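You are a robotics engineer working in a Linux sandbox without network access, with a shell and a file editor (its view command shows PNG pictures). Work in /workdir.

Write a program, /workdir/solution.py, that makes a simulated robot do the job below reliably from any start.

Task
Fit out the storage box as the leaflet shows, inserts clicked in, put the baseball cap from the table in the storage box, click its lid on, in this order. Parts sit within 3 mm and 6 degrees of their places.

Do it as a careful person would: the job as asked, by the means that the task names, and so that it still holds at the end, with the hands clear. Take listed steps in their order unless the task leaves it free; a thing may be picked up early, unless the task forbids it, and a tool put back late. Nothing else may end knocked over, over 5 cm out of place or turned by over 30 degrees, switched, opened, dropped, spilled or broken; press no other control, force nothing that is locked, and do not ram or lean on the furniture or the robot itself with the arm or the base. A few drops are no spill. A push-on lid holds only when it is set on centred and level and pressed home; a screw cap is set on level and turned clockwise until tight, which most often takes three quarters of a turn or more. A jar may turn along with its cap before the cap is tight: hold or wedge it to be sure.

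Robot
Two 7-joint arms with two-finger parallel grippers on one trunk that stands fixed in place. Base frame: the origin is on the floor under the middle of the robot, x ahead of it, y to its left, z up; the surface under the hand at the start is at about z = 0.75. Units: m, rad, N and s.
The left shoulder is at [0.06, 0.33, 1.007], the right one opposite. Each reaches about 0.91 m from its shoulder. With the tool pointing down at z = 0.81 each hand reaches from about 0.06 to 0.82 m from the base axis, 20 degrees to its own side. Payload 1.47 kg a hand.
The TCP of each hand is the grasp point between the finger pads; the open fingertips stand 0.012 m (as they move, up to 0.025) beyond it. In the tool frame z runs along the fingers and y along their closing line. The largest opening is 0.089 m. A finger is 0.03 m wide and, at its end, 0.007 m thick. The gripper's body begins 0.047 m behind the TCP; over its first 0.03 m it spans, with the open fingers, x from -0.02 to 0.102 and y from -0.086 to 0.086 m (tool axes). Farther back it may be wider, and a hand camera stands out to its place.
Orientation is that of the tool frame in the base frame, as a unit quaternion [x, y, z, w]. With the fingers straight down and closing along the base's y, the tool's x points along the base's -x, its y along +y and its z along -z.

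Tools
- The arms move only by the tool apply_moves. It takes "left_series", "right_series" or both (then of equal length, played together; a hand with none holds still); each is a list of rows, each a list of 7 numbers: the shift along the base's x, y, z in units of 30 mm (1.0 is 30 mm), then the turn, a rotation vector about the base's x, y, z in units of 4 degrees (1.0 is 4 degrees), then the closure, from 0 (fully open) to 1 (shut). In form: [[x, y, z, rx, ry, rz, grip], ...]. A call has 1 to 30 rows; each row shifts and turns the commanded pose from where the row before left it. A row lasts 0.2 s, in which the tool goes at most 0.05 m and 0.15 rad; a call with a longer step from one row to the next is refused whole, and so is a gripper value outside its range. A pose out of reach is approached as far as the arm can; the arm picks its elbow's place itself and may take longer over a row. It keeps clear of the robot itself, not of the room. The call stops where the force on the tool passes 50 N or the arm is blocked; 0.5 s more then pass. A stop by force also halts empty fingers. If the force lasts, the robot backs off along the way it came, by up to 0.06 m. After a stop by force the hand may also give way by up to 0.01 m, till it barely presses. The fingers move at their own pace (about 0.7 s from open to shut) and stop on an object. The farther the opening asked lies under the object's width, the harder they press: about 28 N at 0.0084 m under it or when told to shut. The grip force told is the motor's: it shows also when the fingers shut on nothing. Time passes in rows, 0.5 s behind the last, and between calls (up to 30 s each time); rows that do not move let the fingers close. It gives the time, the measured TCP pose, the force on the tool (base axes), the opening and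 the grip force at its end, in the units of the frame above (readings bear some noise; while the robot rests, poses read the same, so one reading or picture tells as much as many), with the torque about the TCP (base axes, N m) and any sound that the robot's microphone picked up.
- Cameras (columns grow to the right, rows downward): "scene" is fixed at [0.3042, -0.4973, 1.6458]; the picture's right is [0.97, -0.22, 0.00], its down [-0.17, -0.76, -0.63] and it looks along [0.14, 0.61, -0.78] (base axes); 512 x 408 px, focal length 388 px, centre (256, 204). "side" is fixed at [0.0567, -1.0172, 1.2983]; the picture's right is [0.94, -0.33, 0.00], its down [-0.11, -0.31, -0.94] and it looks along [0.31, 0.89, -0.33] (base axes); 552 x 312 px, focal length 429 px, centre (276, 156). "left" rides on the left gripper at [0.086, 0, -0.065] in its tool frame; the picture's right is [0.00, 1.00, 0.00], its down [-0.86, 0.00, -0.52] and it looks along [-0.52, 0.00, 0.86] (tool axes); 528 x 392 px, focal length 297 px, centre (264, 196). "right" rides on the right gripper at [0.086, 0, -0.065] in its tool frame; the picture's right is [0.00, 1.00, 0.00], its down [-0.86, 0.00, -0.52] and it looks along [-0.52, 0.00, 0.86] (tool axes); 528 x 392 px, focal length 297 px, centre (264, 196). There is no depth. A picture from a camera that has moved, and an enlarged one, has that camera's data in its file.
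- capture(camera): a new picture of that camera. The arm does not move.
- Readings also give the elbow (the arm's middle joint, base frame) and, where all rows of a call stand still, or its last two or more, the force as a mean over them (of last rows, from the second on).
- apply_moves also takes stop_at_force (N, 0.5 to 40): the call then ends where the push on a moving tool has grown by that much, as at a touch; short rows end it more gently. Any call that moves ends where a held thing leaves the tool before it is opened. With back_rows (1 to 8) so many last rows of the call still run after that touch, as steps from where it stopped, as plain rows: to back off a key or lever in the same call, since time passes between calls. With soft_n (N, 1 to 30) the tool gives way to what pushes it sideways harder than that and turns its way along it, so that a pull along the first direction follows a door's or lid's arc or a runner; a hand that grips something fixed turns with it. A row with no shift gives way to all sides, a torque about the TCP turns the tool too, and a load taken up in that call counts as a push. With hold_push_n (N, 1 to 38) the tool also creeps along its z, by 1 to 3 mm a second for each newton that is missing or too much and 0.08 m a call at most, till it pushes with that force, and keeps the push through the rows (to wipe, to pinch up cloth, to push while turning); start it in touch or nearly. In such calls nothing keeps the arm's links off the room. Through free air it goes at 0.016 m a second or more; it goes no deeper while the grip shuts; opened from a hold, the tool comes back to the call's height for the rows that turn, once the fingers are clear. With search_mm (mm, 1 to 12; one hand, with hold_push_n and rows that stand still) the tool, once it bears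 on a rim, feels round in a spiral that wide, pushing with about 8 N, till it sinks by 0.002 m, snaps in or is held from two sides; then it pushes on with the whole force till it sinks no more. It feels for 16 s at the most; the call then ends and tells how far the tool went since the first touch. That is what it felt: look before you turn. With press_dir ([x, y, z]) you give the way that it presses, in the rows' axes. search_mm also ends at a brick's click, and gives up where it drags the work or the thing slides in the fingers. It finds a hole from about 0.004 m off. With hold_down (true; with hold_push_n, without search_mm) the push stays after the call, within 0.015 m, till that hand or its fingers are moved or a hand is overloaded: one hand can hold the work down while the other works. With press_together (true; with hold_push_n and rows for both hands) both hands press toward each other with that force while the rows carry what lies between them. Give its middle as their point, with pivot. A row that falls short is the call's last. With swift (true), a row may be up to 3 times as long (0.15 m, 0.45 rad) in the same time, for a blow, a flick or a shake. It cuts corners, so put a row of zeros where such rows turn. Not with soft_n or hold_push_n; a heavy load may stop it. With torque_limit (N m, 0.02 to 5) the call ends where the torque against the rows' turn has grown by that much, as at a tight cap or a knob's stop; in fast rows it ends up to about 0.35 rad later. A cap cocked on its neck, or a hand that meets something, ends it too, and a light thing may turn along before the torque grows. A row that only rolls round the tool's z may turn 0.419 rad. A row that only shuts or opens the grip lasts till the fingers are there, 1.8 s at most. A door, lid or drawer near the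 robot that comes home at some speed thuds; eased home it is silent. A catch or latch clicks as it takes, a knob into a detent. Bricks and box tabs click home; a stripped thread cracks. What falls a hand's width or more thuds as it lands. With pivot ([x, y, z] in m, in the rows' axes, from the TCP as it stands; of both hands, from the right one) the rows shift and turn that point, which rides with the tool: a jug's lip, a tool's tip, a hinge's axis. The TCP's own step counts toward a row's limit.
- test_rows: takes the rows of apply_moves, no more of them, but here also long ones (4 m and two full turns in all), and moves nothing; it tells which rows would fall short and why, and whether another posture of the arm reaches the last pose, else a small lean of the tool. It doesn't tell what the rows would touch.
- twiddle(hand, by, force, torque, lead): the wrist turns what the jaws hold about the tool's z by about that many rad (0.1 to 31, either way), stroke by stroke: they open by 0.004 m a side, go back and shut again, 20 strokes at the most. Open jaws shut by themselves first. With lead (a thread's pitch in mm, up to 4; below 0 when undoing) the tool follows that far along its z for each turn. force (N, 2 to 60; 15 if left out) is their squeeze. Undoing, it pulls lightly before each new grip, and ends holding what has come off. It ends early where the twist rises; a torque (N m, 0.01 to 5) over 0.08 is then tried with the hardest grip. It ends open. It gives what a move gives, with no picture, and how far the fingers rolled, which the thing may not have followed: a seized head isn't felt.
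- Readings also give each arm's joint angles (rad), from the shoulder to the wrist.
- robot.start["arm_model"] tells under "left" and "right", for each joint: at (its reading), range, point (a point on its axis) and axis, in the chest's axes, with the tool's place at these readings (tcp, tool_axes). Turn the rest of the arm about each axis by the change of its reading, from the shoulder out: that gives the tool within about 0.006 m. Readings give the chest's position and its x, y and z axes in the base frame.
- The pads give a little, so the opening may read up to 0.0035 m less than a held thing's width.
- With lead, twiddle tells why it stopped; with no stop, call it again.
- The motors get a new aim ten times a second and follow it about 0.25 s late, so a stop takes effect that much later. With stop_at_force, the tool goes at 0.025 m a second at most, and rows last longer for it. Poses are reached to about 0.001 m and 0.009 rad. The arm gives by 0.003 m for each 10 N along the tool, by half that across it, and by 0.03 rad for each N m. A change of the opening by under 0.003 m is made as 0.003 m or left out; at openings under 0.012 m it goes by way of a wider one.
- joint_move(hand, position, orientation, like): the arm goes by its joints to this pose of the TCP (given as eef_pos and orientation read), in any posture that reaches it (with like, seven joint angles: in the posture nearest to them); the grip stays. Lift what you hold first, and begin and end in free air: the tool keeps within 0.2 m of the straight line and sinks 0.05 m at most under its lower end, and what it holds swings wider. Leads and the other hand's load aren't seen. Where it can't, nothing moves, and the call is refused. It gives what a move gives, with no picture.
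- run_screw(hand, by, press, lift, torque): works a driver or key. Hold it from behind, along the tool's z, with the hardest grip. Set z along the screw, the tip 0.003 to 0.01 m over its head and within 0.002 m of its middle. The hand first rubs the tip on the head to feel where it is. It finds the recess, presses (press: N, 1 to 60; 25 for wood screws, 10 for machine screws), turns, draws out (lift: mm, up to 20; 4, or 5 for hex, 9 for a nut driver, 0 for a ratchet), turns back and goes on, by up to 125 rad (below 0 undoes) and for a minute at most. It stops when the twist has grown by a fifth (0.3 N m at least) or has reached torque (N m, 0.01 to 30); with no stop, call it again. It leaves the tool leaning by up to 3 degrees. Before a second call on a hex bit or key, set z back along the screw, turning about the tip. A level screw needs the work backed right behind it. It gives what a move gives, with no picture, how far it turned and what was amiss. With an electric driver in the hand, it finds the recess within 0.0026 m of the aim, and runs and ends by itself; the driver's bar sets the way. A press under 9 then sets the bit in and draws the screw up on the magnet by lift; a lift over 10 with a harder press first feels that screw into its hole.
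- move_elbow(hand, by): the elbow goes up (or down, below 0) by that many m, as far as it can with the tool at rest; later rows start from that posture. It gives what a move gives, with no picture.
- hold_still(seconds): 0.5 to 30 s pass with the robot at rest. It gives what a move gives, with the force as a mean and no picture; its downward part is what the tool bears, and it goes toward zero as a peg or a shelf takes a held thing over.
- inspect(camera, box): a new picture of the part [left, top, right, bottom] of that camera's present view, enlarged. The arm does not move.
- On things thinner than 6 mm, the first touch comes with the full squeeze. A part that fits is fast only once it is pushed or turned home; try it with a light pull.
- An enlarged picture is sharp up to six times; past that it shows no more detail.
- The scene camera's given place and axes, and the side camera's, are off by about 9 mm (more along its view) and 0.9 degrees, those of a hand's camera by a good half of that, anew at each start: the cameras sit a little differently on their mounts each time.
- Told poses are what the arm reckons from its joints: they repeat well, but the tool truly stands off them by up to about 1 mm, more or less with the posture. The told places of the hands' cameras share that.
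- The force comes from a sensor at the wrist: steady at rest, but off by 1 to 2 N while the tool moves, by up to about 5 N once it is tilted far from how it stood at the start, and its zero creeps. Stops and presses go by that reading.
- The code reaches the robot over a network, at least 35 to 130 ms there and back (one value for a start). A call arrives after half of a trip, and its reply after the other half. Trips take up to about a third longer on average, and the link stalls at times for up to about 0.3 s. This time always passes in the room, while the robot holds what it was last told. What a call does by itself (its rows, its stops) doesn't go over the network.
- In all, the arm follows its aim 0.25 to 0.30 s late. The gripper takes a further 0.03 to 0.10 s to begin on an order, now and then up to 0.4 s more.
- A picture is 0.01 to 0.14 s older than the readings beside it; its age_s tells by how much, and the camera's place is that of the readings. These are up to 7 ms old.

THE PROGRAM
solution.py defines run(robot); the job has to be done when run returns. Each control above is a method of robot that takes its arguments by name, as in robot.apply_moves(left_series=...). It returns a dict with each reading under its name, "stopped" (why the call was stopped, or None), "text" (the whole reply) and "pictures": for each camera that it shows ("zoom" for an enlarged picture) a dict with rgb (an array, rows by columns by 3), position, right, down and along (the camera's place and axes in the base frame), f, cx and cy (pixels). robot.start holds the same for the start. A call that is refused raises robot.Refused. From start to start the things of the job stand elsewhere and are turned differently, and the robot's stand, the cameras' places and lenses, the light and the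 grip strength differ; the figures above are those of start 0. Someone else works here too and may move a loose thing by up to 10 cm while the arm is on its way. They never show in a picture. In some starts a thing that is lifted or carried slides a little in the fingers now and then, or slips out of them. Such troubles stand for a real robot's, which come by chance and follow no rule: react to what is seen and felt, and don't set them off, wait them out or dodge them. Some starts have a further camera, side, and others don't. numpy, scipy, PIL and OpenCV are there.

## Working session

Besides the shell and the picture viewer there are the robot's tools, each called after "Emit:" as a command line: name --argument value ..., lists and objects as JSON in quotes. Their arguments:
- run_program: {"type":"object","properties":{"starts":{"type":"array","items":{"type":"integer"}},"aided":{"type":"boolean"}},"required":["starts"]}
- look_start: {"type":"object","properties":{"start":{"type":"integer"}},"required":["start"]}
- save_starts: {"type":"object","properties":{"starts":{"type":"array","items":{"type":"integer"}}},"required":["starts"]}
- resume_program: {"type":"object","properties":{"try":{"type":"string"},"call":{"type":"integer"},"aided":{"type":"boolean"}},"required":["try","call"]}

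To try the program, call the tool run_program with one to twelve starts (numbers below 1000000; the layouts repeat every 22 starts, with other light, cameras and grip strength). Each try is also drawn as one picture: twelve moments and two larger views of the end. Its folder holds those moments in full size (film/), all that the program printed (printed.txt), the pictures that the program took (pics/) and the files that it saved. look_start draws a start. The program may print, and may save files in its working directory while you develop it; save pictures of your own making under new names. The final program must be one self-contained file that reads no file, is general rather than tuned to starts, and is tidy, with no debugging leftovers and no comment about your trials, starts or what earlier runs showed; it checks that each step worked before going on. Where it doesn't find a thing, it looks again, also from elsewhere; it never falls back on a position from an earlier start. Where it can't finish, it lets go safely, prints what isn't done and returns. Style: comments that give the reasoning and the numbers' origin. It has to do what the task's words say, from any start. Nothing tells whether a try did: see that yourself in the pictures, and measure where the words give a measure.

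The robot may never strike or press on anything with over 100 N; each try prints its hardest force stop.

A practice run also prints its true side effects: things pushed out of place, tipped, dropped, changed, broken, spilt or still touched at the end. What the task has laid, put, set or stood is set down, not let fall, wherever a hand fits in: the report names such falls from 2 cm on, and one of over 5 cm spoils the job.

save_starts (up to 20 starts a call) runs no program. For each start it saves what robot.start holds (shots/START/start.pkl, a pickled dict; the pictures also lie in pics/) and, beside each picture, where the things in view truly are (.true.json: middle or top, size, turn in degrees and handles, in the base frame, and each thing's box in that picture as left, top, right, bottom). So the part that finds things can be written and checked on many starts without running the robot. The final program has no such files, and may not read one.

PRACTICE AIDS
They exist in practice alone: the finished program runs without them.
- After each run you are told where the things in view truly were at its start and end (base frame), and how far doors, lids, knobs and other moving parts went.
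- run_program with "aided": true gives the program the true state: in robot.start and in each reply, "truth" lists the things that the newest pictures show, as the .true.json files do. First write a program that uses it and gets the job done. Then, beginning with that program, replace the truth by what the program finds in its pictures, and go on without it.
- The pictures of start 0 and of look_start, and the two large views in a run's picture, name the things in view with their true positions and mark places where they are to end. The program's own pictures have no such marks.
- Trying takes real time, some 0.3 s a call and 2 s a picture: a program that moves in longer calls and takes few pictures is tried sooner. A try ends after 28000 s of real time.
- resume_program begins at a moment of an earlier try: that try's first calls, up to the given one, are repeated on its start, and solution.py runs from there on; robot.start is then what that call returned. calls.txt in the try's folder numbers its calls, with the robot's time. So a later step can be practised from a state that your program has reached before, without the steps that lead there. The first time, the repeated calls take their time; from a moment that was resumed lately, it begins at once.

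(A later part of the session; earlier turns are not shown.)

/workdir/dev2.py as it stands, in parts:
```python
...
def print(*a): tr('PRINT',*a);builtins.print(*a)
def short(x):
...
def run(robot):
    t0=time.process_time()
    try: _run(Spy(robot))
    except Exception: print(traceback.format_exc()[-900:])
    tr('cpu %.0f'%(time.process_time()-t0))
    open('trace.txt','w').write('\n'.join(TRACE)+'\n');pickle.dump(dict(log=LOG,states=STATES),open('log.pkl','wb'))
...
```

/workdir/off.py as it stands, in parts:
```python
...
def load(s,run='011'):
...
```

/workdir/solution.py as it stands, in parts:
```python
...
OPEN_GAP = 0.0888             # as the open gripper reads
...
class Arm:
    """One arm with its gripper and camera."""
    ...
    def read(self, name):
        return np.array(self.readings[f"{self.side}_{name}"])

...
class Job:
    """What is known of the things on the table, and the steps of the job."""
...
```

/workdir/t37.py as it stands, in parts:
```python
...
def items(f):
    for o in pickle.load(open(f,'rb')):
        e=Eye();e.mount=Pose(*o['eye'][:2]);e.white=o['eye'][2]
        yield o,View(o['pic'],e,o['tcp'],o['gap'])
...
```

```bash
cd /workdir && grep -n "lean" dev2.py; cat dev2.py; cat build.py; cat t78.py
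```

```text
13:    if isinstance(x,Grip): return 'Grip(lean %s face %.0f open %.3f seats %s)'%(x.lean,facing_of(x.tool.R),x.opening,x.seats)

# ======== development wrapper
import pickle,traceback,time,builtins
np.set_printoptions(precision=4,suppress=True,linewidth=200)
LIMIT=1700;LOG=[];TRACE=[];STATES={};STACK=[];N=[0];TRUTH={};T=[0.]
def tr(*a): TRACE.append('%4d %6.1f %s%s'%(N[0],T[0],'  '*len(STACK),' '.join(map(str,a))))
def print(*a): tr('PRINT',*a);builtins.print(*a)
def short(x):
    if isinstance(x,Pose): return 'P(%s yaw %.1f tilt %.1f)'%(x.t,x.yaw,x.tilt)
    if isinstance(x,Part): return '%s%s%.2f%s'%(x.kind.__name__,short(x.pose),x.share,' sure'*int(x.sure))
    if isinstance(x,Cap): return 'Cap(%s pinch %s yaw %.0f hang %s)'%(x.t,x.pinch,x.yaw,x.hang)
    if isinstance(x,Arm): return x.side
    if isinstance(x,Grip): return 'Grip(lean %s face %.0f open %.3f seats %s)'%(x.lean,facing_of(x.tool.R),x.opening,x.seats)
    if isinstance(x,type): return x.__name__
    if isinstance(x,(list,tuple)): return '['+' '.join(short(y) for y in x)+']'
    if isinstance(x,float): return '%.4f'%x
    if isinstance(x,(View,Ground,Job)) or callable(x): return '.'
    return str(x)
class Spy:
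    def __init__(s,r): s.r=r;s.start=r.start;s.Refused=r.Refused
    def __getattr__(s,n):
        def f(**k):
            if T[0]>LIMIT: raise RuntimeError('dev time limit')
            N[0]+=1;a=getattr(s.r,n)(**k);T[0]=a.get('time_s',T[0])
            if n not in('capture','inspect','test_rows'):
                h=k.get('hand') or ('left' if 'left_series' in k else 'right');rows=k.get(h+'_series',[])
                o=[l[:160] for l in a['text'].split('\n') if l and not l.startswith(('left_','right_','left j','right j','chest','time','stopped'))]
                tr('.',h[0],n[:5],len(rows),np.array(a[h+'_eef_pos']),'F',np.round(a[h+'_ft_force'],1),'g',a[h+'_finger_gap'],a[h+'_grasp_force'],(a['stopped'] or '')[:110],o or '')
            s.last=a;return a
        return f
def _picture(self):
    a=self.robot.capture(camera=self.side);c=dict(a['pictures'][self.side]);tt=[t for t in a.get('truth') or [] if 'centre' in t]
    LOG.append(dict(c,cam=self.side,tag='/'.join(STACK),call=N[0],read={'truth':tt},last={k:v for k,v in self.readings.items() if k not in('pictures','text','arm_model','truth')},eye=(self.eye.mount.R,self.eye.mount.t,self.eye.white)))
    ch=[]
    for t in tt:
        key=(t['name'],tuple(t['centre']),t.get('yaw'),t.get('tilt'))
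        old=TRUTH.setdefault(t['name'],[])
        if not any(np.linalg.norm(np.subtract(o[1],key[1]))<.0016 and abs((o[2] or 0)-(key[2] or 0))<2 for o in old[-2:]): old.append(key);ch.append('%s %s y%s t%s'%(t['name'][-7:],t['centre'],t.get('yaw'),t.get('tilt',t.get('top_z'))))
    tr('PIC',len(LOG)-1,self.side,'; '.join(ch));return c
Arm.picture=_picture
def spy(cls,n):
    f=getattr(cls,n)
    def g(self,*a,**k):
        tr('>',n,*map(short,a));STACK.append(n)
        try: r=f(self,*a,**k)
        finally: STACK.pop()
        if r is not None and not isinstance(r,(View,Ground)): tr('<',n,short(r))
        return r
    setattr(cls,n,g)
for n,f in list(vars(Job).items()):
    if callable(f) and n not in('__init__','attempt','steps','on_table','arm_near','use','ground','at_seat','note_support','likeliest','askew','seated_parts','note_part'): spy(Job,n)
for n in('touch','press','repose'): spy(Arm,n)
def plain(x):
    if isinstance(x,Pose): return ('Pose',x.R.tolist(),x.t.tolist())
    if isinstance(x,Part): return ('Part',x.kind.__name__,plain(x.pose),bool(x.sure))
    if isinstance(x,Cap): return ('Cap',x.outline.tolist(),x.pinch.tolist(),float(x.yaw),x.hang)
    if isinstance(x,Arm): return ('Arm',plain(x.eye.mount),x.eye.white.tolist(),x.closure)
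    if isinstance(x,type): return ('kind',x.__name__)
    if isinstance(x,np.ndarray): return ('arr',x.tolist())
    if isinstance(x,(list,tuple)): return (type(x).__name__,[plain(y) for y in x])
    return ('v',float(x) if isinstance(x,np.floating) else x)
def rich(p,old=None):
    k=p[0]
    if k=='Pose': return Pose(*p[1:])
    if k=='Part': return Part(globals()[p[1]],rich(p[2]),sure=len(p)>3 and p[3])
    if k=='Cap': return Cap(np.array(p[1]),np.array(p[2]),p[4] if len(p)>4 else .155,p[3])
    if k=='Arm': old.eye.mount=rich(p[1]);old.eye.white=np.array(p[2]);old.closure=p[3];return old
    if k=='kind': return globals()[p[1]]
    if k=='arr': return np.array(p[1])
    if k in('list','tuple'): return getattr(builtins,k)(rich(y) for y in p[1])
    return p[1]
RESUME=None
_run=run;_steps=Job.steps;_attempt=Job.attempt
def steps(self):
    s=_steps(self);self.k=0
    if RESUME:
        self.k,N[0],st=RESUME
        for n,p in st.items(): setattr(self,n,rich(p,getattr(self,n,None)))
    return s[self.k:]
def attempt(self,name,*a,**k):
    STATES[self.k]=(self.k,N[0],{n:plain(v) for n,v in vars(self).items() if n not in('robot','let_go','k','arm')});tr('==== step',self.k,name);self.k+=1
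    return _attempt(self,name,*a,**k)
Job.steps=steps;Job.attempt=attempt
def run(robot):
    t0=time.process_time()
    try: _run(Spy(robot))
    except Exception: print(traceback.format_exc()[-900:])
    tr('cpu %.0f'%(time.process_time()-t0))
    open('trace.txt','w').write('\n'.join(TRACE)+'\n');pickle.dump(dict(log=LOG,states=STATES),open('log.pkl','wb'))
def _spyf(n):
    f=globals()[n]
    def g(*a,**k):
        r=f(*a,**k);tr('=',n,short(r) if n!='plan_lid' else (short(r[0]),round(90-bearing(r[1].R[:,2]))));return r
    globals()[n]=g
for n in('way_out','off_centre','plan_lid','cap_pinch','find_table_edge'): _spyf(n)
# build.py            -> final; build.py dev [run step] [patch.py] -> with trace wrapper (resuming at that step of that run)
import sys,glob,pickle
s=''.join(open(f).read() for f in sorted(glob.glob('/workdir/src/*.py')))
a=sys.argv[1:]
if a:
    for p in [x for x in a if x.endswith('.py')]: s+='\n'+open(p).read();a.remove(p)
    s+=open('/workdir/dev2.py').read()
if len(a)>1:
    st=pickle.load(open(glob.glob(f'/workdir/runs/{a[1]}*/log.pkl')[0],'rb'))['states'][int(a[2])]
    s+='\nRESUME=%r\n'%(st,);print('resume at call',st[1])
open('/workdir/solution.py','w').write(s)
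compile(s,'solution.py','exec')
# dry run of put_cap: a robot that does as told; pictures are replayed from a log
import pickle,glob,sys,builtins,traceback
for f in sorted(glob.glob('/workdir/src/[a-e]_*.py')): exec(compile(open(f).read(),f,'exec'))
src=open('dev2.py').read();exec(src[src.index('def rich'):src.index('RESUME=None')])
D=pickle.load(open('runs/042_start53/log.pkl','rb'));L=D['log']
class Rb:
    class Refused(Exception): pass
    start=pickle.load(open('shots/9/start.pkl','rb'))
    def __init__(s): s.r={k:v for k,v in s.start.items() if k not in('pictures',)};s.r['stopped']=None;s.r['text']=''
    def out(s): return dict(s.r)
    def joint_move(s,hand,position,orientation,like): s.r[hand+'_eef_pos']=position;s.r[hand+'_orientation']=orientation;return s.out()
    def test_rows(s,**k): return {'text':'every row is in reach'}
    def apply_moves(s,stop_at_force=None,**k):
        (n,rows),=k.items();h=n[:-7]
        for r in rows:
            assert np.linalg.norm(r[:3])*.03<.05 and np.radians(np.linalg.norm(r[3:6])*4)<.15
            s.r[h+'_eef_pos']=np.add(s.r[h+'_eef_pos'],np.multiply(r[:3],.03));s.r[h+'_orientation']=(Rotation.from_rotvec(np.radians(np.multiply(r[3:6],4)))*Rotation.from_quat(s.r[h+'_orientation'])).as_quat()
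        s.r[h+'_finger_gap']=max(.003,(1-r[6])*OPEN_GAP);s.r[h+'_grasp_force']=20*(r[6]>.99)
        print('  ',len(rows),np.round(s.r[h+'_eef_pos'],3),round(facing_of(Rotation.from_quat(s.r[h+'_orientation']).as_matrix())),stop_at_force or '') if V else 0
        return s.out()
def view(c):
    last=[x for x in L if x['cam']=='left'][-1]['eye'];e=Eye();e.mount=Pose(*last[:2]);e.white=last[2]
    return View(c,e,c['last']['left_eef_pos'],c['last']['left_finger_gap'])
by=lambda t:[c for c in L if t in c['tag']]
empty,table,close,inside=by('centre_support')[-1],by('put_cap/locate_cap')[-1],by('pinch_cap')[-1],by('cap_inside')[-1]
for V,seq,bad in((1,[empty,table,close,inside],0),(0,[inside]*2+[table,empty,empty,empty,close,inside],1)):
    j=Job(Rb());k=max(k for k in D['states'] if k<=9)
    for n,p in D['states'][9][2].items(): setattr(j,n,rich(p,getattr(j,n,None)))
    j.centred=j.support.t;seq=list(seq);Arm.look=lambda s:view(seq.pop(0))
    if bad:
        vb=j.view_box;f=[0]
        def vb2(): v,ok=vb();f[0]+=1;return v,ok and f[0]>1
        j.view_box=vb2
    j.put_cap();print('done, left',len(seq))
```

```bash
cd /workdir && sed -i "s/'Grip(lean %s face %.0f open %.3f seats %s)'%(x.lean,/'Grip(lean %.0f face %.0f open %.3f seats %s)'%(180-x.tool.tilt,/" dev2.py && python3 - <<'E'
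import re
s=open('/workdir/dev2.py').read()
s=s.replace("def short(x):\n","def short(x):\n    try: return short_(x)\n    except Exception as e: return '?%s'%e\ndef short_(x):\n")
open('/workdir/dev2.py','w').write(s)
E
python3 build.py dev exp/inject2.py && cat > t79.py <<'E'
# smoke test of the dev build: a robot that does as told; pictures are replayed in order from a log
import pickle,sys,os
exec(compile(open('solution.py').read(),'solution.py','exec'))
D=pickle.load(open('runs/042_start53/log.pkl','rb'));L=D['log']
class Rb:
    class Refused(Exception): pass
    start=pickle.load(open('shots/9/start.pkl','rb'))
    def __init__(s): s.r={k:v for k,v in s.start.items() if k not in('pictures',)};s.r['stopped']=None;s.r['text']=''
    def out(s): return dict(s.r)
    def joint_move(s,hand,position,orientation,like): s.r[hand+'_eef_pos']=position;s.r[hand+'_orientation']=orientation;return s.out()
    def test_rows(s,**k): return {'text':'every row is in reach'}
    def capture(s,camera):
        h=camera;p=np.array(s.r[h+'_eef_pos']);tag='/'.join(STACK)
        c=min((c for c in L if c['cam']==h),key=lambda c:np.linalg.norm(c['last'][h+'_eef_pos']-p)+.05*(c['tag'].split('/')[0]!=tag.split('/')[0])+1-abs(np.dot(c['last'][h+'_orientation'],s.r[h+'_orientation'])))
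        s.r[h+'_eef_pos']=c['last'][h+'_eef_pos'];return {'pictures':{h:c},'text':''}
    def apply_moves(s,stop_at_force=None,**k):
        (n,rows),=k.items();h=n[:-7]
        for r in rows:
            s.r[h+'_eef_pos']=np.add(s.r[h+'_eef_pos'],np.multiply(r[:3],.03));s.r[h+'_orientation']=(Rotation.from_rotvec(np.radians(np.multiply(r[3:6],4)))*Rotation.from_quat(s.r[h+'_orientation'])).as_quat()
        s.r[h+'_finger_gap']=max(.003,(1-r[6])*OPEN_GAP);s.r[h+'_grasp_force']=20*(r[6]>.6)
        return s.out()
TRIES=1
Arm.touch=lambda s,d:True
_att=Job.attempt
Job.attempt=lambda s,n,f:_att(s,n,f) or True
os.chdir('/tmp');run(Rb())
print([l for l in TRACE if '?' in l][:5],len(TRACE))
E
timeout 550 python3 t79.py 2>&1 | tail -30
```

```text
fitting a brim rest: the brim rest doesn't go into its seat
fitting a cedar ring: the cedar ring won't lie so that it can be taken
checking the inserts: the brim rest doesn't go into its seat
putting in the cap: the support is no longer where it was
clicking the lid on: the lid is nowhere to be seen
The box is fitted out, the cap is in it and the lid is clicked on.
[] 1664
```

```bash
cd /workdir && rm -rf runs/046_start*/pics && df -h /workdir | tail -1
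```

```text
/dev/vda        252G  6.0G   76G   8% /
```

Emit:
run_program --starts '[23,25,26,27,29,30,31,38,39,106,108,43]' --aided true

```text
start 23: the program ran to its end; ended at 757 s after 447 calls; force stops 0; side effects: none; picture: runs/047_start23/film.png
truly, at the start (base frame, m): storage box middle [0.663, 0.208, 0.8], turned -88.0 degrees; crown support middle [0.536, -0.069, 0.779], turned 111.0 degrees; brim rest middle [0.441, -0.383, 0.768], turned -176.0 degrees; cedar ring middle [0.405, -0.318, 0.766], turned -72.0 degrees; drying capsule middle [0.543, -0.332, 0.768], turned 6.0 degrees; cedar ring middle [0.461, -0.297, 0.766], turned -91.0 degrees; drying capsule middle [0.579, -0.361, 0.76], turned 8.0 degrees; baseball cap middle [0.761, -0.054, 0.771], its own corners [[0.623, 0.027, 0.768], [0.624, -0.12, 0.764], [0.839, -0.131, 0.764], [0.835, 0.0, 0.753]], 72% lying open; storage box top [0.663, 0.208, 0.753], turned -88.0 degrees; box lid middle [0.6, 0.52, 0.758], turned -90.0 degrees; cap storage board middle [0.464, -0.172, 0.754], turned -91.0 degrees
truly, at the end (base frame, m): storage box middle [0.674, 0.233, 0.8], turned -89.0 degrees; crown support middle [0.674, 0.23, 0.774], turned -89.0 degrees; brim rest middle [0.576, 0.228, 0.765], turned 91.0 degrees; cedar ring middle [0.405, -0.318, 0.766], turned -72.0 degrees; drying capsule middle [0.543, -0.332, 0.768], turned 6.0 degrees; cedar ring middle [0.682, 0.23, 0.763], turned -72.0 degrees; drying capsule middle [0.579, -0.361, 0.76], turned 8.0 degrees; baseball cap middle [0.658, 0.235, 0.784], its own corners [[0.564, 0.311, 0.759], [0.553, 0.169, 0.769], [0.633, 0.227, 0.766], [0.754, 0.271, 0.79]], 47% lying open; storage box top [0.674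, 0.233, 0.753], turned -89.0 degrees; box lid middle [0.674, 0.233, 0.85], turned -89.0 degrees; cap storage leaflet middle [0.98, 0.278, 0.883], turned -92.0 degrees; cap brush middle [0.609, -0.728, 0.766], turned -62.0 degrees
INJECT drop [120.  33. 274.]
putting in the cap: injected slip
putting in the cap: the left hand stopped 74 mm short (out of reach)
The box is fitted out, the cap is in it and the lid is clicked on.

start 25: the program ran to its end; ended at 626 s after 356 calls; force stops 0; side effects: none; picture: runs/047_start25/film.png
truly, at the start (base frame, m): storage box middle [0.613, 0.358, 0.8], turned -88.0 degrees; crown support middle [0.477, 0.045, 0.779], turned 113.0 degrees; brim rest middle [0.404, -0.266, 0.768], turned 156.0 degrees; cedar ring middle [0.368, -0.158, 0.766], turned -15.0 degrees; drying capsule middle [0.55, -0.223, 0.76], turned 3.0 degrees; cedar ring middle [0.448, -0.181, 0.766], turned 91.0 degrees; drying capsule middle [0.48, -0.117, 0.768], turned 67.0 degrees; baseball cap middle [0.711, 0.097, 0.769], its own corners [[0.573, 0.177, 0.76], [0.575, 0.031, 0.767], [0.79, 0.021, 0.766], [0.786, 0.151, 0.754]], 73% lying open; storage box top [0.613, 0.358, 0.753], turned -88.0 degrees; box lid middle [0.55, 0.67, 0.758], turned -90.0 degrees; cap storage board middle [0.415, -0.022, 0.754], turned -87.0 degrees
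truly, at the end (base frame, m): storage box middle [0.626, 0.356, 0.8], turned -88.0 degrees; crown support middle [0.627, 0.356, 0.774], turned -88.0 degrees; brim rest middle [0.528, 0.353, 0.765], turned 92.0 degrees; cedar ring middle [0.635, 0.356, 0.763], turned 45.0 degrees; drying capsule middle [0.55, -0.223, 0.76], turned 3.0 degrees; cedar ring middle [0.448, -0.181, 0.766], turned 91.0 degrees; drying capsule middle [0.48, -0.117, 0.768], turned 67.0 degrees; baseball cap middle [0.64, 0.36, 0.796], its own corners [[0.752, 0.288, 0.762], [0.749, 0.434, 0.761], [0.576, 0.414, 0.759], [0.584, 0.325, 0.766]], 53% lying open; storage box top [0.626, 0.356, 0.753], turned -88.0 degrees; box lid middle [0.626, 0.356, 0.85], turned -88.0 degrees; cap brush middle [0.559, -0.578, 0.766], turned -62.0 degrees; lint roller roll middle [0.572, -0.757, 0.776], turned to 0.0 degrees (shut 0.0, open 360.0); cap storage leaflet middle [0.922, 0.403, 0.883], turned -89.0 degrees; lint roller middle [0.565, -0.808, 0.776], turned 82.0 degrees
truly, parts that move: lint roller roll turns from 0 (shut) to 360 (open) degrees: 0 at the start, 0 to 0 on the way, 0 at the end
INJECT drop [106.  55. 275.]
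putting in the cap: injected slip
The box is fitted out, the cap is in it and the lid is clicked on.

start 26: the program ran to its end; ended at 673 s after 402 calls; force stops 0; side effects: none; picture: runs/047_start26/film.png
truly, at the start (base frame, m): storage box middle [0.649, 0.307, 0.8], turned -88.0 degrees; crown support middle [0.556, -0.025, 0.779], turned 65.0 degrees; brim rest middle [0.37, -0.305, 0.768], turned 48.0 degrees; cedar ring middle [0.572, -0.261, 0.766], turned -65.0 degrees; drying capsule middle [0.453, -0.285, 0.768], turned -58.0 degrees; cedar ring middle [0.5, -0.21, 0.766], turned 147.0 degrees; drying capsule middle [0.512, -0.273, 0.768], turned 178.0 degrees; baseball cap middle [0.758, 0.049, 0.766], its own corners [[0.621, 0.13, 0.753], [0.622, -0.017, 0.762], [0.836, -0.028, 0.774], [0.833, 0.103, 0.756]], 72% lying open; storage box top [0.649, 0.307, 0.753], turned -88.0 degrees; box lid middle [0.588, 0.619, 0.758], turned -90.0 degrees; cap storage board middle [0.48, -0.081, 0.754], turned -92.0 degrees
truly, at the end (base frame, m): storage box middle [0.663, 0.301, 0.8], turned -89.0 degrees; crown support middle [0.659, 0.301, 0.774], turned -89.0 degrees; brim rest middle [0.561, 0.299, 0.765], turned -89.0 degrees; cedar ring middle [0.572, -0.261, 0.766], turned -65.0 degrees; drying capsule middle [0.453, -0.285, 0.768], turned -58.0 degrees; cedar ring middle [0.667, 0.302, 0.763], turned -150.0 degrees; drying capsule middle [0.512, -0.273, 0.768], turned 178.0 degrees; baseball cap middle [0.67, 0.29, 0.792], its own corners [[0.527, 0.336, 0.771], [0.59, 0.21, 0.761], [0.734, 0.215, 0.79], [0.72, 0.316, 0.757]], 53% lying open; storage box top [0.663, 0.301, 0.753], turned -89.0 degrees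; box lid middle [0.663, 0.301, 0.85], turned -89.0 degrees; cap brush middle [0.609, -0.628, 0.766], turned -62.0 degrees; cap storage leaflet middle [0.962, 0.439, 0.883], turned -85.0 degrees; lint roller roll middle [0.622, -0.807, 0.776], turned to 0.0 degrees (shut 0.0, open 360.0)
truly, parts that move: lint roller roll turns from 0 (shut) to 360 (open) degrees: 0 at the start, 0 to 0 on the way, 0 at the end
INJECT drop [168.  59. 274.]
putting in the cap: injected slip
putting in the cap: the fingers caught no cloth
The box is fitted out, the cap is in it and the lid is clicked on.

start 27: the program ran to its end; ended at 646 s after 381 calls; force stops 0; side effects: none; picture: runs/047_start27/film.png
truly, at the start (base frame, m): storage box middle [0.62, 0.198, 0.8], turned -91.0 degrees; crown support middle [0.512, -0.113, 0.779], turned -127.0 degrees; brim rest middle [0.402, -0.42, 0.768], turned -59.0 degrees; cedar ring middle [0.359, -0.323, 0.766], turned -91.0 degrees; drying capsule middle [0.486, -0.359, 0.768], turned 168.0 degrees; cedar ring middle [0.429, -0.325, 0.766], turned -91.0 degrees; drying capsule middle [0.516, -0.404, 0.768], turned 160.0 degrees; baseball cap middle [0.712, -0.056, 0.775], its own corners [[0.571, 0.016, 0.76], [0.578, -0.124, 0.803], [0.79, -0.13, 0.76], [0.784, -0.001, 0.752]], 71% lying open; storage box top [0.62, 0.198, 0.753], turned -91.0 degrees; box lid middle [0.573, 0.513, 0.758], turned -93.0 degrees; cap storage board middle [0.431, -0.2, 0.754], turned -91.0 degrees
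truly, at the end (base frame, m): storage box middle [0.635, 0.195, 0.8], turned -90.0 degrees; crown support middle [0.633, 0.195, 0.774], turned -90.0 degrees; brim rest middle [0.535, 0.195, 0.765], turned -90.0 degrees; cedar ring middle [0.641, 0.195, 0.763], turned -63.0 degrees; drying capsule middle [0.485, -0.361, 0.768], turned 168.0 degrees; cedar ring middle [0.428, -0.328, 0.766], turned -91.0 degrees; drying capsule middle [0.515, -0.406, 0.768], turned 160.0 degrees; baseball cap middle [0.612, 0.2, 0.782], its own corners [[0.541, 0.286, 0.757], [0.502, 0.147, 0.771], [0.588, 0.2, 0.765], [0.674, 0.227, 0.758]], 46% lying open; storage box top [0.635, 0.195, 0.753], turned -90.0 degrees; box lid middle [0.635, 0.195, 0.85], turned -89.0 degrees; cap brush middle [0.559, -0.728, 0.766], turned -62.0 degrees; cap storage leaflet middle [0.934, 0.228, 0.883], turned -91.0 degrees
INJECT drop [149.  62. 274.]
putting in the cap: injected slip
The box is fitted out, the cap is in it and the lid is clicked on.

start 29: the program ran to its end; ended at 601 s after 360 calls; force stops 0; side effects: none; picture: runs/047_start29/film.png
truly, at the start (base frame, m): storage box middle [0.619, 0.294, 0.8], turned -88.0 degrees; crown support middle [0.54, 0.047, 0.78], turned -96.0 degrees; brim rest middle [0.432, -0.334, 0.768], turned -156.0 degrees; cedar ring middle [0.493, -0.253, 0.766], turned 120.0 degrees; drying capsule middle [0.549, -0.296, 0.768], turned -64.0 degrees; cedar ring middle [0.562, -0.112, 0.766], turned -90.0 degrees; drying capsule middle [0.382, -0.123, 0.768], turned -44.0 degrees; baseball cap middle [0.766, 0.047, 0.774], its own corners [[0.629, 0.127, 0.779], [0.634, -0.018, 0.783], [0.843, -0.033, 0.765], [0.835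, 0.097, 0.759]], 68% lying open; storage box top [0.619, 0.294, 0.753], turned -88.0 degrees; box lid middle [0.556, 0.606, 0.758], turned -90.0 degrees; cap storage board middle [0.466, -0.094, 0.754], turned -84.0 degrees
truly, at the end (base frame, m): storage box middle [0.632, 0.287, 0.8], turned -88.0 degrees; crown support middle [0.633, 0.288, 0.774], turned -88.0 degrees; brim rest middle [0.535, 0.284, 0.765], turned 92.0 degrees; cedar ring middle [0.493, -0.253, 0.766], turned 120.0 degrees; drying capsule middle [0.549, -0.296, 0.768], turned -64.0 degrees; cedar ring middle [0.641, 0.288, 0.763], turned -42.0 degrees; drying capsule middle [0.382, -0.123, 0.768], turned -44.0 degrees; baseball cap middle [0.653, 0.291, 0.783], its own corners [[0.503, 0.32, 0.773], [0.565, 0.193, 0.756], [0.763, 0.262, 0.783], [0.688, 0.331, 0.788]], 55% lying open; storage box top [0.632, 0.287, 0.753], turned -88.0 degrees; box lid middle [0.632, 0.287, 0.85], turned -88.0 degrees; cap brush middle [0.609, -0.628, 0.766], turned -62.0 degrees; cap storage leaflet middle [0.931, 0.271, 0.883], turned -86.0 degrees; lint roller roll middle [0.622, -0.807, 0.776], turned to 0.0 degrees (shut 0.0, open 360.0)
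truly, parts that move: lint roller roll turns from 0 (shut) to 360 (open) degrees: 0 at the start, 0 to 0 on the way, 0 at the end
INJECT redo
putting in the cap: the cap has pushed the support or the box out of place
The box is fitted out, the cap is in it and the lid is clicked on.

start 30: the program ran to its end; ended at 647 s after 406 calls; force stops 0; side effects: none; picture: runs/047_start30/film.png
truly, at the start (base frame, m): storage box middle [0.653, 0.207, 0.8], turned -89.0 degrees; crown support middle [0.527, -0.048, 0.779], turned 78.0 degrees; brim rest middle [0.456, -0.418, 0.768], turned 113.0 degrees; cedar ring middle [0.391, -0.312, 0.766], turned -97.0 degrees; drying capsule middle [0.381, -0.237, 0.768], turned 39.0 degrees; cedar ring middle [0.452, -0.311, 0.766], turned 9.0 degrees; drying capsule middle [0.358, -0.401, 0.768], turned -144.0 degrees; baseball cap middle [0.762, -0.052, 0.769], its own corners [[0.623, 0.027, 0.76], [0.625, -0.119, 0.767], [0.84, -0.129, 0.766], [0.836, 0.002, 0.754]], 73% lying open; storage box top [0.653, 0.207, 0.753], turned -89.0 degrees; box lid middle [0.595, 0.52, 0.758], turned -91.0 degrees; cap storage board middle [0.475, -0.196, 0.754], turned -97.0 degrees
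truly, at the end (base frame, m): storage box middle [0.662, 0.201, 0.8], turned -90.0 degrees; crown support middle [0.661, 0.201, 0.774], turned -90.0 degrees; brim rest middle [0.563, 0.201, 0.765], turned 91.0 degrees; cedar ring middle [0.391, -0.312, 0.766], turned -97.0 degrees; drying capsule middle [0.381, -0.237, 0.768], turned 39.0 degrees; cedar ring middle [0.669, 0.201, 0.763], turned 24.0 degrees; drying capsule middle [0.358, -0.401, 0.768], turned -147.0 degrees; baseball cap middle [0.724, 0.167, 0.797], its own corners [[0.591, 0.233, 0.766], [0.602, 0.107, 0.838], [0.808, 0.108, 0.827], [0.776, 0.184, 0.756]], 52% lying open; storage box top [0.662, 0.201, 0.753], turned -90.0 degrees; box lid middle [0.662, 0.201, 0.851], turned -90.0 degrees; cap storage leaflet middle [0.965, 0.206, 0.883], turned -84.0 degrees; cap brush middle [0.609, -0.728, 0.766], turned -62.0 degrees
fitting a brim rest: what the left hand held has slipped out
INJECT drop [ 57.  58. 276.]
putting in the cap: injected slip
The box is fitted out, the cap is in it and the lid is clicked on.

start 31: the program ran to its end; ended at 584 s after 331 calls; force stops 0; side effects: none; picture: runs/047_start31/film.png
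truly, at the start (base frame, m): storage box middle [0.457, 0.299, 0.8], turned -90.0 degrees; crown support middle [0.4, 0.08, 0.779], turned 91.0 degrees; brim rest middle [0.294, -0.309, 0.768], turned -45.0 degrees; cedar ring middle [0.272, -0.2, 0.766], turned -92.0 degrees; drying capsule middle [0.408, -0.243, 0.768], turned 54.0 degrees; cedar ring middle [0.407, -0.331, 0.763], turned -1.0 degrees; drying capsule middle [0.345, -0.199, 0.768], turned -114.0 degrees; baseball cap middle [0.66, 0.045, 0.766], its own corners [[0.522, 0.125, 0.766], [0.525, -0.022, 0.757], [0.74, -0.03, 0.768], [0.734, 0.101, 0.756]], 73% lying open; storage box top [0.457, 0.299, 0.753], turned -90.0 degrees; box lid middle [0.405, 0.613, 0.758], turned -92.0 degrees; cap storage board middle [0.346, -0.077, 0.754], turned -92.0 degrees
truly, at the end (base frame, m): storage box middle [0.469, 0.295, 0.8], turned -90.0 degrees; crown support middle [0.47, 0.295, 0.774], turned -91.0 degrees; brim rest middle [0.372, 0.296, 0.765], turned -91.0 degrees; cedar ring middle [0.478, 0.295, 0.763], turned -2.0 degrees; drying capsule middle [0.408, -0.243, 0.768], turned 54.0 degrees; cedar ring middle [0.407, -0.331, 0.763], turned -2.0 degrees; drying capsule middle [0.345, -0.199, 0.768], turned -114.0 degrees; baseball cap middle [0.487, 0.301, 0.788], its own corners [[0.341, 0.334, 0.773], [0.396, 0.203, 0.757], [0.582, 0.297, 0.774], [0.523, 0.336, 0.795]], 52% lying open; storage box top [0.469, 0.295, 0.753], turned -90.0 degrees; box lid middle [0.469, 0.295, 0.85], turned -90.0 degrees; cap brush middle [0.509, -0.628, 0.766], turned -62.0 degrees; lint roller roll middle [0.522, -0.807, 0.776], turned to 0.0 degrees (shut 0.0, open 360.0); lint roller middle [0.515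, -0.858, 0.776], turned 82.0 degrees; sponge middle [0.69, -0.685, 0.766]
truly, parts that move: lint roller roll turns from 0 (shut) to 360 (open) degrees: 0 at the start, 0 to 0 on the way, 0 at the end
INJECT redo
putting in the cap: the cap has pushed the support or the box out of place
The box is fitted out, the cap is in it and the lid is clicked on.

start 38: the program ran to its end; ended at 686 s after 420 calls; force stops 0; side effects: none; picture: runs/047_start38/film.png
truly, at the start (base frame, m): storage box middle [0.619, 0.403, 0.8], turned -85.0 degrees; crown support middle [0.547, 0.078, 0.78], turned -97.0 degrees; brim rest middle [0.432, -0.236, 0.766], turned -32.0 degrees; cedar ring middle [0.371, -0.118, 0.766], turned 53.0 degrees; drying capsule middle [0.421, -0.166, 0.768], turned -91.0 degrees; cedar ring middle [0.462, -0.11, 0.766], turned -90.0 degrees; drying capsule middle [0.548, -0.106, 0.768], turned 78.0 degrees; baseball cap middle [0.766, 0.145, 0.774], its own corners [[0.627, 0.222, 0.768], [0.632, 0.078, 0.788], [0.842, 0.069, 0.756], [0.839, 0.2, 0.752]], 71% lying open; storage box top [0.619, 0.403, 0.753], turned -85.0 degrees; box lid middle [0.538, 0.71, 0.758], turned -87.0 degrees; cap storage board middle [0.461, 0.015, 0.754], turned -90.0 degrees
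truly, at the end (base frame, m): storage box middle [0.644, 0.394, 0.8], turned -86.0 degrees; crown support middle [0.644, 0.394, 0.774], turned -86.0 degrees; brim rest middle [0.547, 0.387, 0.765], turned -86.0 degrees; cedar ring middle [0.371, -0.118, 0.766], turned 53.0 degrees; drying capsule middle [0.421, -0.166, 0.768], turned -91.0 degrees; cedar ring middle [0.652, 0.394, 0.763], turned -11.0 degrees; drying capsule middle [0.548, -0.106, 0.768], turned 78.0 degrees; baseball cap middle [0.662, 0.398, 0.783], its own corners [[0.517, 0.427, 0.772], [0.57, 0.297, 0.755], [0.766, 0.371, 0.783], [0.702, 0.444, 0.797]], 56% lying open; storage box top [0.644, 0.394, 0.753], turned -86.0 degrees; box lid middle [0.644, 0.394, 0.85], turned -86.0 degrees; cap brush middle [0.609, -0.528, 0.766], turned -62.0 degrees; lint roller roll middle [0.622, -0.707, 0.776], turned to 0.0 degrees (shut 0.0, open 360.0); lint roller middle [0.615, -0.758, 0.776], turned 82.0 degrees; cap storage leaflet middle [0.952, 0.54, 0.883], turned -89.0 degrees
truly, parts that move: lint roller roll turns from 0 (shut) to 360 (open) degrees: 0 at the start, 0 to 0 on the way, 0 at the end
INJECT drop [ 67.  62. 275.]
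putting in the cap: injected slip
The box is fitted out, the cap is in it and the lid is clicked on.

start 39: the program ran to its end; ended at 661 s after 398 calls; force stops 0; side effects: none; picture: runs/047_start39/film.png
truly, at the start (base frame, m): storage box middle [0.604, 0.359, 0.8], turned -88.0 degrees; crown support middle [0.457, 0.112, 0.779], turned 88.0 degrees; brim rest middle [0.322, -0.21, 0.768], turned -45.0 degrees; cedar ring middle [0.469, -0.139, 0.766], turned 180.0 degrees; drying capsule middle [0.541, -0.116, 0.76], turned 22.0 degrees; cedar ring middle [0.41, -0.146, 0.766], turned -157.0 degrees; drying capsule middle [0.505, -0.238, 0.768], turned -139.0 degrees; baseball cap middle [0.711, 0.096, 0.768], its own corners [[0.573, 0.176, 0.767], [0.576, 0.029, 0.765], [0.79, 0.02, 0.764], [0.785, 0.151, 0.754]], 72% lying open; storage box top [0.604, 0.359, 0.753], turned -88.0 degrees; box lid middle [0.541, 0.671, 0.758], turned -90.0 degrees; cap storage board middle [0.419, -0.021, 0.754], turned -90.0 degrees
truly, at the end (base frame, m): storage box middle [0.623, 0.338, 0.8], turned -87.0 degrees; crown support middle [0.623, 0.339, 0.774], turned -87.0 degrees; brim rest middle [0.525, 0.334, 0.765], turned -87.0 degrees; cedar ring middle [0.631, 0.339, 0.763], turned -162.0 degrees; drying capsule middle [0.541, -0.116, 0.76], turned 22.0 degrees; cedar ring middle [0.41, -0.146, 0.766], turned -157.0 degrees; drying capsule middle [0.505, -0.238, 0.768], turned -139.0 degrees; baseball cap middle [0.638, 0.343, 0.788], its own corners [[0.491, 0.369, 0.772], [0.553, 0.243, 0.756], [0.732, 0.347, 0.774], [0.676, 0.383, 0.795]], 52% lying open; box lid middle [0.623, 0.338, 0.85], turned -87.0 degrees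; cap brush middle [0.559, -0.578, 0.766], turned -62.0 degrees; lint roller roll middle [0.572, -0.757, 0.776], turned to 0.0 degrees (shut 0.0, open 360.0); cap storage leaflet middle [0.917, 0.444, 0.883], turned -89.0 degrees
truly, parts that move: lint roller roll turns from 0 (shut) to 360 (open) degrees: 0 at the start, 0 to 0 on the way, 0 at the end
INJECT redo
putting in the cap: the cap has pushed the support or the box out of place
The box is fitted out, the cap is in it and the lid is clicked on.

start 106: the program ran to its end; ended at 685 s after 390 calls; force stops 0; side effects: none; picture: runs/047_start106/film.png
truly, at the start (base frame, m): storage box middle [0.625, 0.391, 0.8], turned -89.0 degrees; crown support middle [0.528, 0.126, 0.778], turned 75.0 degrees; brim rest middle [0.371, -0.211, 0.768], turned -143.0 degrees; cedar ring middle [0.31, 0.109, 0.764], turned 97.0 degrees; drying capsule middle [0.477, -0.065, 0.768], turned -113.0 degrees; cedar ring middle [0.523, -0.222, 0.764], turned -162.0 degrees; drying capsule middle [0.329, -0.039, 0.768], turned 86.0 degrees; baseball cap middle [0.713, 0.145, 0.769], its own corners [[0.576, 0.223, 0.754], [0.576, 0.078, 0.768], [0.791, 0.069, 0.76], [0.788, 0.199, 0.752]], 73% lying open; storage box top [0.625, 0.391, 0.753], turned -89.0 degrees; box lid middle [0.568, 0.704, 0.758], turned -91.0 degrees; cap storage board middle [0.415, 0.015, 0.754], turned -90.0 degrees
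truly, at the end (base frame, m): storage box middle [0.638, 0.389, 0.8], turned -89.0 degrees; crown support middle [0.639, 0.386, 0.774], turned -90.0 degrees; brim rest middle [0.541, 0.386, 0.765], turned -90.0 degrees; cedar ring middle [0.647, 0.386, 0.763], turned 98.0 degrees; drying capsule middle [0.477, -0.066, 0.768], turned -113.0 degrees; cedar ring middle [0.523, -0.223, 0.763], turned -159.0 degrees; drying capsule middle [0.328, -0.04, 0.768], turned 86.0 degrees; baseball cap middle [0.657, 0.393, 0.791], its own corners [[0.511, 0.421, 0.773], [0.574, 0.297, 0.757], [0.758, 0.394, 0.769], [0.688, 0.437, 0.805]], 51% lying open; storage box top [0.638, 0.389, 0.753], turned -89.0 degrees; box lid middle [0.638, 0.389, 0.85], turned -89.0 degrees; cap brush middle [0.559, -0.528, 0.766], turned -62.0 degrees; lint roller roll middle [0.572, -0.707, 0.776], turned to 0.0 degrees (shut 0.0, open 360.0); cap storage leaflet middle [0.921, 0.463, 0.883], turned -90.0 degrees; lint roller middle [0.565, -0.758, 0.776], turned 82.0 degrees
truly, parts that move: lint roller roll turns from 0 (shut) to 360 (open) degrees: 0 at the start, 0 to 0 on the way, 0 at the end
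INJECT redo
putting in the cap: the cap has pushed the support or the box out of place
The box is fitted out, the cap is in it and the lid is clicked on.

start 108: the program ran to its end; ended at 615 s after 367 calls; force stops 0; side effects: none; picture: runs/047_start108/film.png
truly, at the start (base frame, m): storage box middle [0.55, 0.397, 0.8], turned -89.0 degrees; crown support middle [0.44, 0.047, 0.779], turned 92.0 degrees; brim rest middle [0.352, -0.222, 0.768], turned -22.0 degrees; cedar ring middle [0.424, 0.212, 0.766], turned 89.0 degrees; drying capsule middle [0.448, -0.105, 0.773], turned -84.0 degrees; cedar ring middle [0.38, -0.126, 0.766], turned 58.0 degrees; drying capsule middle [0.203, -0.095, 0.76], turned -180.0 degrees; baseball cap middle [0.661, 0.148, 0.767], its own corners [[0.526, 0.231, 0.753], [0.524, 0.084, 0.762], [0.739, 0.071, 0.766], [0.737, 0.201, 0.753]], 72% lying open; storage box top [0.55, 0.397, 0.753], turned -89.0 degrees; box lid middle [0.491, 0.71, 0.758], turned -91.0 degrees; cap storage board middle [0.364, 0.013, 0.754], turned -84.0 degrees
truly, at the end (base frame, m): storage box middle [0.59, 0.4, 0.8], turned -89.0 degrees; crown support middle [0.59, 0.401, 0.774], turned -89.0 degrees; brim rest middle [0.492, 0.398, 0.765], turned -88.0 degrees; cedar ring middle [0.598, 0.401, 0.763], turned 61.0 degrees; drying capsule middle [0.448, -0.104, 0.773], turned -84.0 degrees; cedar ring middle [0.38, -0.126, 0.766], turned 58.0 degrees; drying capsule middle [0.203, -0.095, 0.76], turned -180.0 degrees; baseball cap middle [0.609, 0.411, 0.793], its own corners [[0.464, 0.434, 0.773], [0.523, 0.307, 0.755], [0.704, 0.403, 0.77], [0.649, 0.443, 0.782]], 53% lying open; box lid middle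 [0.59, 0.4, 0.85], turned -88.0 degrees; cap brush middle [0.509, -0.528, 0.766], turned -62.0 degrees; lint roller roll middle [0.522, -0.707, 0.776], turned to 0.0 degrees (shut 0.0, open 360.0); lint roller middle [0.515, -0.758, 0.776], turned 82.0 degrees; cap storage leaflet middle [0.857, 0.436, 0.883], turned -93.0 degrees; sponge middle [0.69, -0.585, 0.766]
truly, parts that move: lint roller roll turns from 0 (shut) to 360 (open) degrees: 0 at the start, 0 to 0 on the way, 0 at the end
INJECT drop [ 48.  53. 276.]
putting in the cap: injected slip
putting in the cap: what the left hand held has slipped out
The box is fitted out, the cap is in it and the lid is clicked on.

start 43: the program ran to its end; ended at 681 s after 406 calls; force stops 0; side effects: none; picture: runs/047_start43/film.png
truly, at the start (base frame, m): storage box middle [0.663, 0.408, 0.8], turned -88.0 degrees; crown support middle [0.557, 0.102, 0.779], turned 45.0 degrees; brim rest middle [0.359, -0.224, 0.765], turned -86.0 degrees; cedar ring middle [0.365, -0.122, 0.764], turned 54.0 degrees; drying capsule middle [0.544, -0.115, 0.773], turned -92.0 degrees; cedar ring middle [0.492, -0.134, 0.766], turned -140.0 degrees; drying capsule middle [0.552, -0.182, 0.768], turned 169.0 degrees; baseball cap middle [0.761, 0.147, 0.767], its own corners [[0.624, 0.227, 0.753], [0.625, 0.08, 0.762], [0.839, 0.072, 0.769], [0.836, 0.202, 0.754]], 73% lying open; storage box top [0.663, 0.408, 0.753], turned -88.0 degrees; box lid middle [0.6, 0.72, 0.758], turned -90.0 degrees; cap storage board middle [0.476, 0.013, 0.754], turned -92.0 degrees
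truly, at the end (base frame, m): storage box middle [0.68, 0.391, 0.8], turned -87.0 degrees; crown support middle [0.681, 0.391, 0.774], turned -88.0 degrees; brim rest middle [0.582, 0.387, 0.765], turned -88.0 degrees; cedar ring middle [0.689, 0.391, 0.763], turned 62.0 degrees; drying capsule middle [0.544, -0.115, 0.773], turned -92.0 degrees; cedar ring middle [0.492, -0.134, 0.766], turned -140.0 degrees; drying capsule middle [0.552, -0.182, 0.768], turned 169.0 degrees; baseball cap middle [0.702, 0.396, 0.789], its own corners [[0.552, 0.418, 0.773], [0.628, 0.298, 0.767], [0.796, 0.378, 0.759], [0.749, 0.43, 0.756]], 51% lying open; storage box top [0.68, 0.391, 0.753], turned -87.0 degrees; box lid middle [0.68, 0.391, 0.85], turned -87.0 degrees; cap brush middle [0.609, -0.528, 0.766], turned -62.0 degrees; cap storage leaflet middle [0.971, 0.403, 0.883], turned -90.0 degrees; lint roller roll middle [0.622, -0.707, 0.776], turned to 0.0 degrees (shut 0.0, open 360.0); lint roller middle [0.615, -0.758, 0.776], turned 82.0 degrees
truly, parts that move: lint roller roll turns from 0 (shut) to 360 (open) degrees: 0 at the start, 0 to 0 on the way, 0 at the end
INJECT redo
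putting in the cap: the cap has pushed the support or the box out of place
The box is fitted out, the cap is in it and the lid is clicked on.
```

```bash
cd /workdir; cat > t80.py <<'E'
import pickle,sys,glob,numpy as np
for run in sys.argv[1:]:
  for r in sorted(glob.glob(f'runs/{run}')):
    D=pickle.load(open(f'{r}/log.pkl','rb'))['log'];last=None;print('==',r)
    for i,c in enumerate(D):
        t={x['name']:x for x in c['read']['truth']}
        b,s=t.get('storage box'),t.get('crown support')
        if b and s and s['centre'][2]<.776 and np.linalg.norm(np.subtract(b['centre'],s['centre'])[:2])<.02:
            v=np.r_[(np.subtract(s['centre'],b['centre'])*1e3)[:2],np.array(b['centre'][:2])*1e3,b['yaw'],s['yaw']]
            if last is None or np.abs(v-last).max()>.9: print(i,c['call'],c['tag'][:50],v.round(1).tolist());last=v
E
python3 t80.py '047_start23' '047_start26' '047_start27' '047_start106' 047_start108; grep -h "off_centre" runs/047_start{23,26,27,106}/trace.txt
```

```text
== runs/047_start23
10 56 place_support/lay_support/locate_support/search/lo [0.0, 1.0, 663.0, 209.0, -88.0, -88.0]
27 210 centre_support/steer_support/locate_box/locate_sup [1.0, -1.0, 669.0, 205.0, -89.0, -89.0]
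36 274 put_cap/view_box/look_at [1.0, -3.0, 668.0, 225.0, -89.0, -89.0]
53 394 close_lid/lid_on_box/look_at [1.0, -3.0, 673.0, 225.0, -89.0, -89.0]
54 431 close_lid/lid_on_box/look_at [1.0, -3.0, 673.0, 233.0, -89.0, -89.0]
== runs/047_start26
12 83 place_support/lay_support/locate_support/search/lo [-2.0, 2.0, 650.0, 305.0, -89.0, -89.0]
20 161 insert/fetch/seek/search/look_at [-1.0, 2.0, 650.0, 305.0, -89.0, -89.0]
28 233 centre_support/steer_support/locate_box/locate_sup [0.0, 0.0, 655.0, 300.0, -88.0, -89.0]
36 275 put_cap/view_box/look_at [-1.0, 0.0, 656.0, 301.0, -88.0, -88.0]
50 384 close_lid/lid_on_box/look_at [-3.0, 0.0, 662.0, 301.0, -89.0, -89.0]
== runs/047_start27
11 61 place_support/lay_support/locate_support/search/lo [-1.0, 1.0, 620.0, 197.0, -91.0, -91.0]
19 143 insert/fetch/seek/search/look_at [0.0, 0.0, 619.0, 197.0, -91.0, -91.0]
23 195 check_inserts/locate_box/locate_support/search/loo [1.0, 0.0, 619.0, 197.0, -91.0, -91.0]
27 220 centre_support/steer_support/locate_box/locate_sup [1.0, 0.0, 626.0, 191.0, -91.0, -91.0]
36 273 put_cap/locate_cap/search/look_at [1.0, 0.0, 626.0, 195.0, -90.0, -90.0]
48 364 close_lid/lid_on_box/look_at [-1.0, 0.0, 634.0, 195.0, -90.0, -90.0]
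== runs/047_start106
12 83 place_support/lay_support/locate_support/search/lo [-1.0, 3.0, 625.0, 391.0, -89.0, -89.0]
18 132 insert/fetch/seek/search/look_at [-1.0, 3.0, 624.0, 391.0, -89.0, -89.0]
24 201 check_inserts/locate_box/locate_support/search/loo [0.0, 3.0, 624.0, 391.0, -89.0, -89.0]
28 230 centre_support/steer_support/locate_box/locate_sup [0.0, -1.0, 630.0, 389.0, -89.0, -89.0]
37 286 put_cap/locate_cap/search/look_at [1.0, -3.0, 630.0, 388.0, -89.0, -89.0]
47 361 close_lid/lid_on_box/look_at [1.0, -3.0, 630.0, 389.0, -89.0, -90.0]
48 374 close_lid/lid_on_box/look_at [0.0, -3.0, 638.0, 389.0, -89.0, -90.0]
== runs/047_start108
9 52 place_support/lay_support/locate_support/search/lo [-1.0, 1.0, 550.0, 398.0, -89.0, -89.0]
15 100 insert/fetch/seek/search/look_at [0.0, 1.0, 550.0, 398.0, -89.0, -89.0]
19 140 check_inserts/locate_box/locate_support/search/loo [1.0, 1.0, 550.0, 398.0, -89.0, -89.0]
23 162 centre_support/steer_support/locate_box/locate_sup [1.0, 0.0, 556.0, 393.0, -89.0, -89.0]
32 208 put_cap/view_box/look_at [4.0, 0.0, 572.0, 395.0, -89.0, -89.0]
37 236 put_cap/locate_cap/search/look_at [4.0, 3.0, 574.0, 401.0, -88.0, -88.0]
43 265 put_cap/centre_support/steer_support/locate_box/lo [0.0, 1.0, 583.0, 398.0, -88.0, -88.0]
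52 337 close_lid/lid_on_box/look_at [-1.0, 0.0, 583.0, 400.0, -89.0, -89.0]
53 350 close_lid/lid_on_box/look_at [0.0, 0.0, 590.0, 400.0, -89.0, -88.0]
 211  311.6   = off_centre [-0.0005 -0.006 ]
 278  452.1     = off_centre [-0.0022 -0.0002]
 314  523.1     = off_centre [-0.0022 -0.0002]
 336  581.0     = off_centre [-0.0022 -0.0002]
 234  349.3   = off_centre [ 0.0008 -0.006 ]
 221  329.4   = off_centre [ 0.0013 -0.006 ]
 282  452.3     = off_centre [ 0.0008 -0.0015]
 305  513.9     = off_centre [ 0.001  -0.0015]
 231  359.1   = off_centre [-0.0012 -0.006 ]
 292  486.2     = off_centre [-0.0025 -0.0015]
 314  546.9     = off_centre [-0.0022 -0.0012]
```

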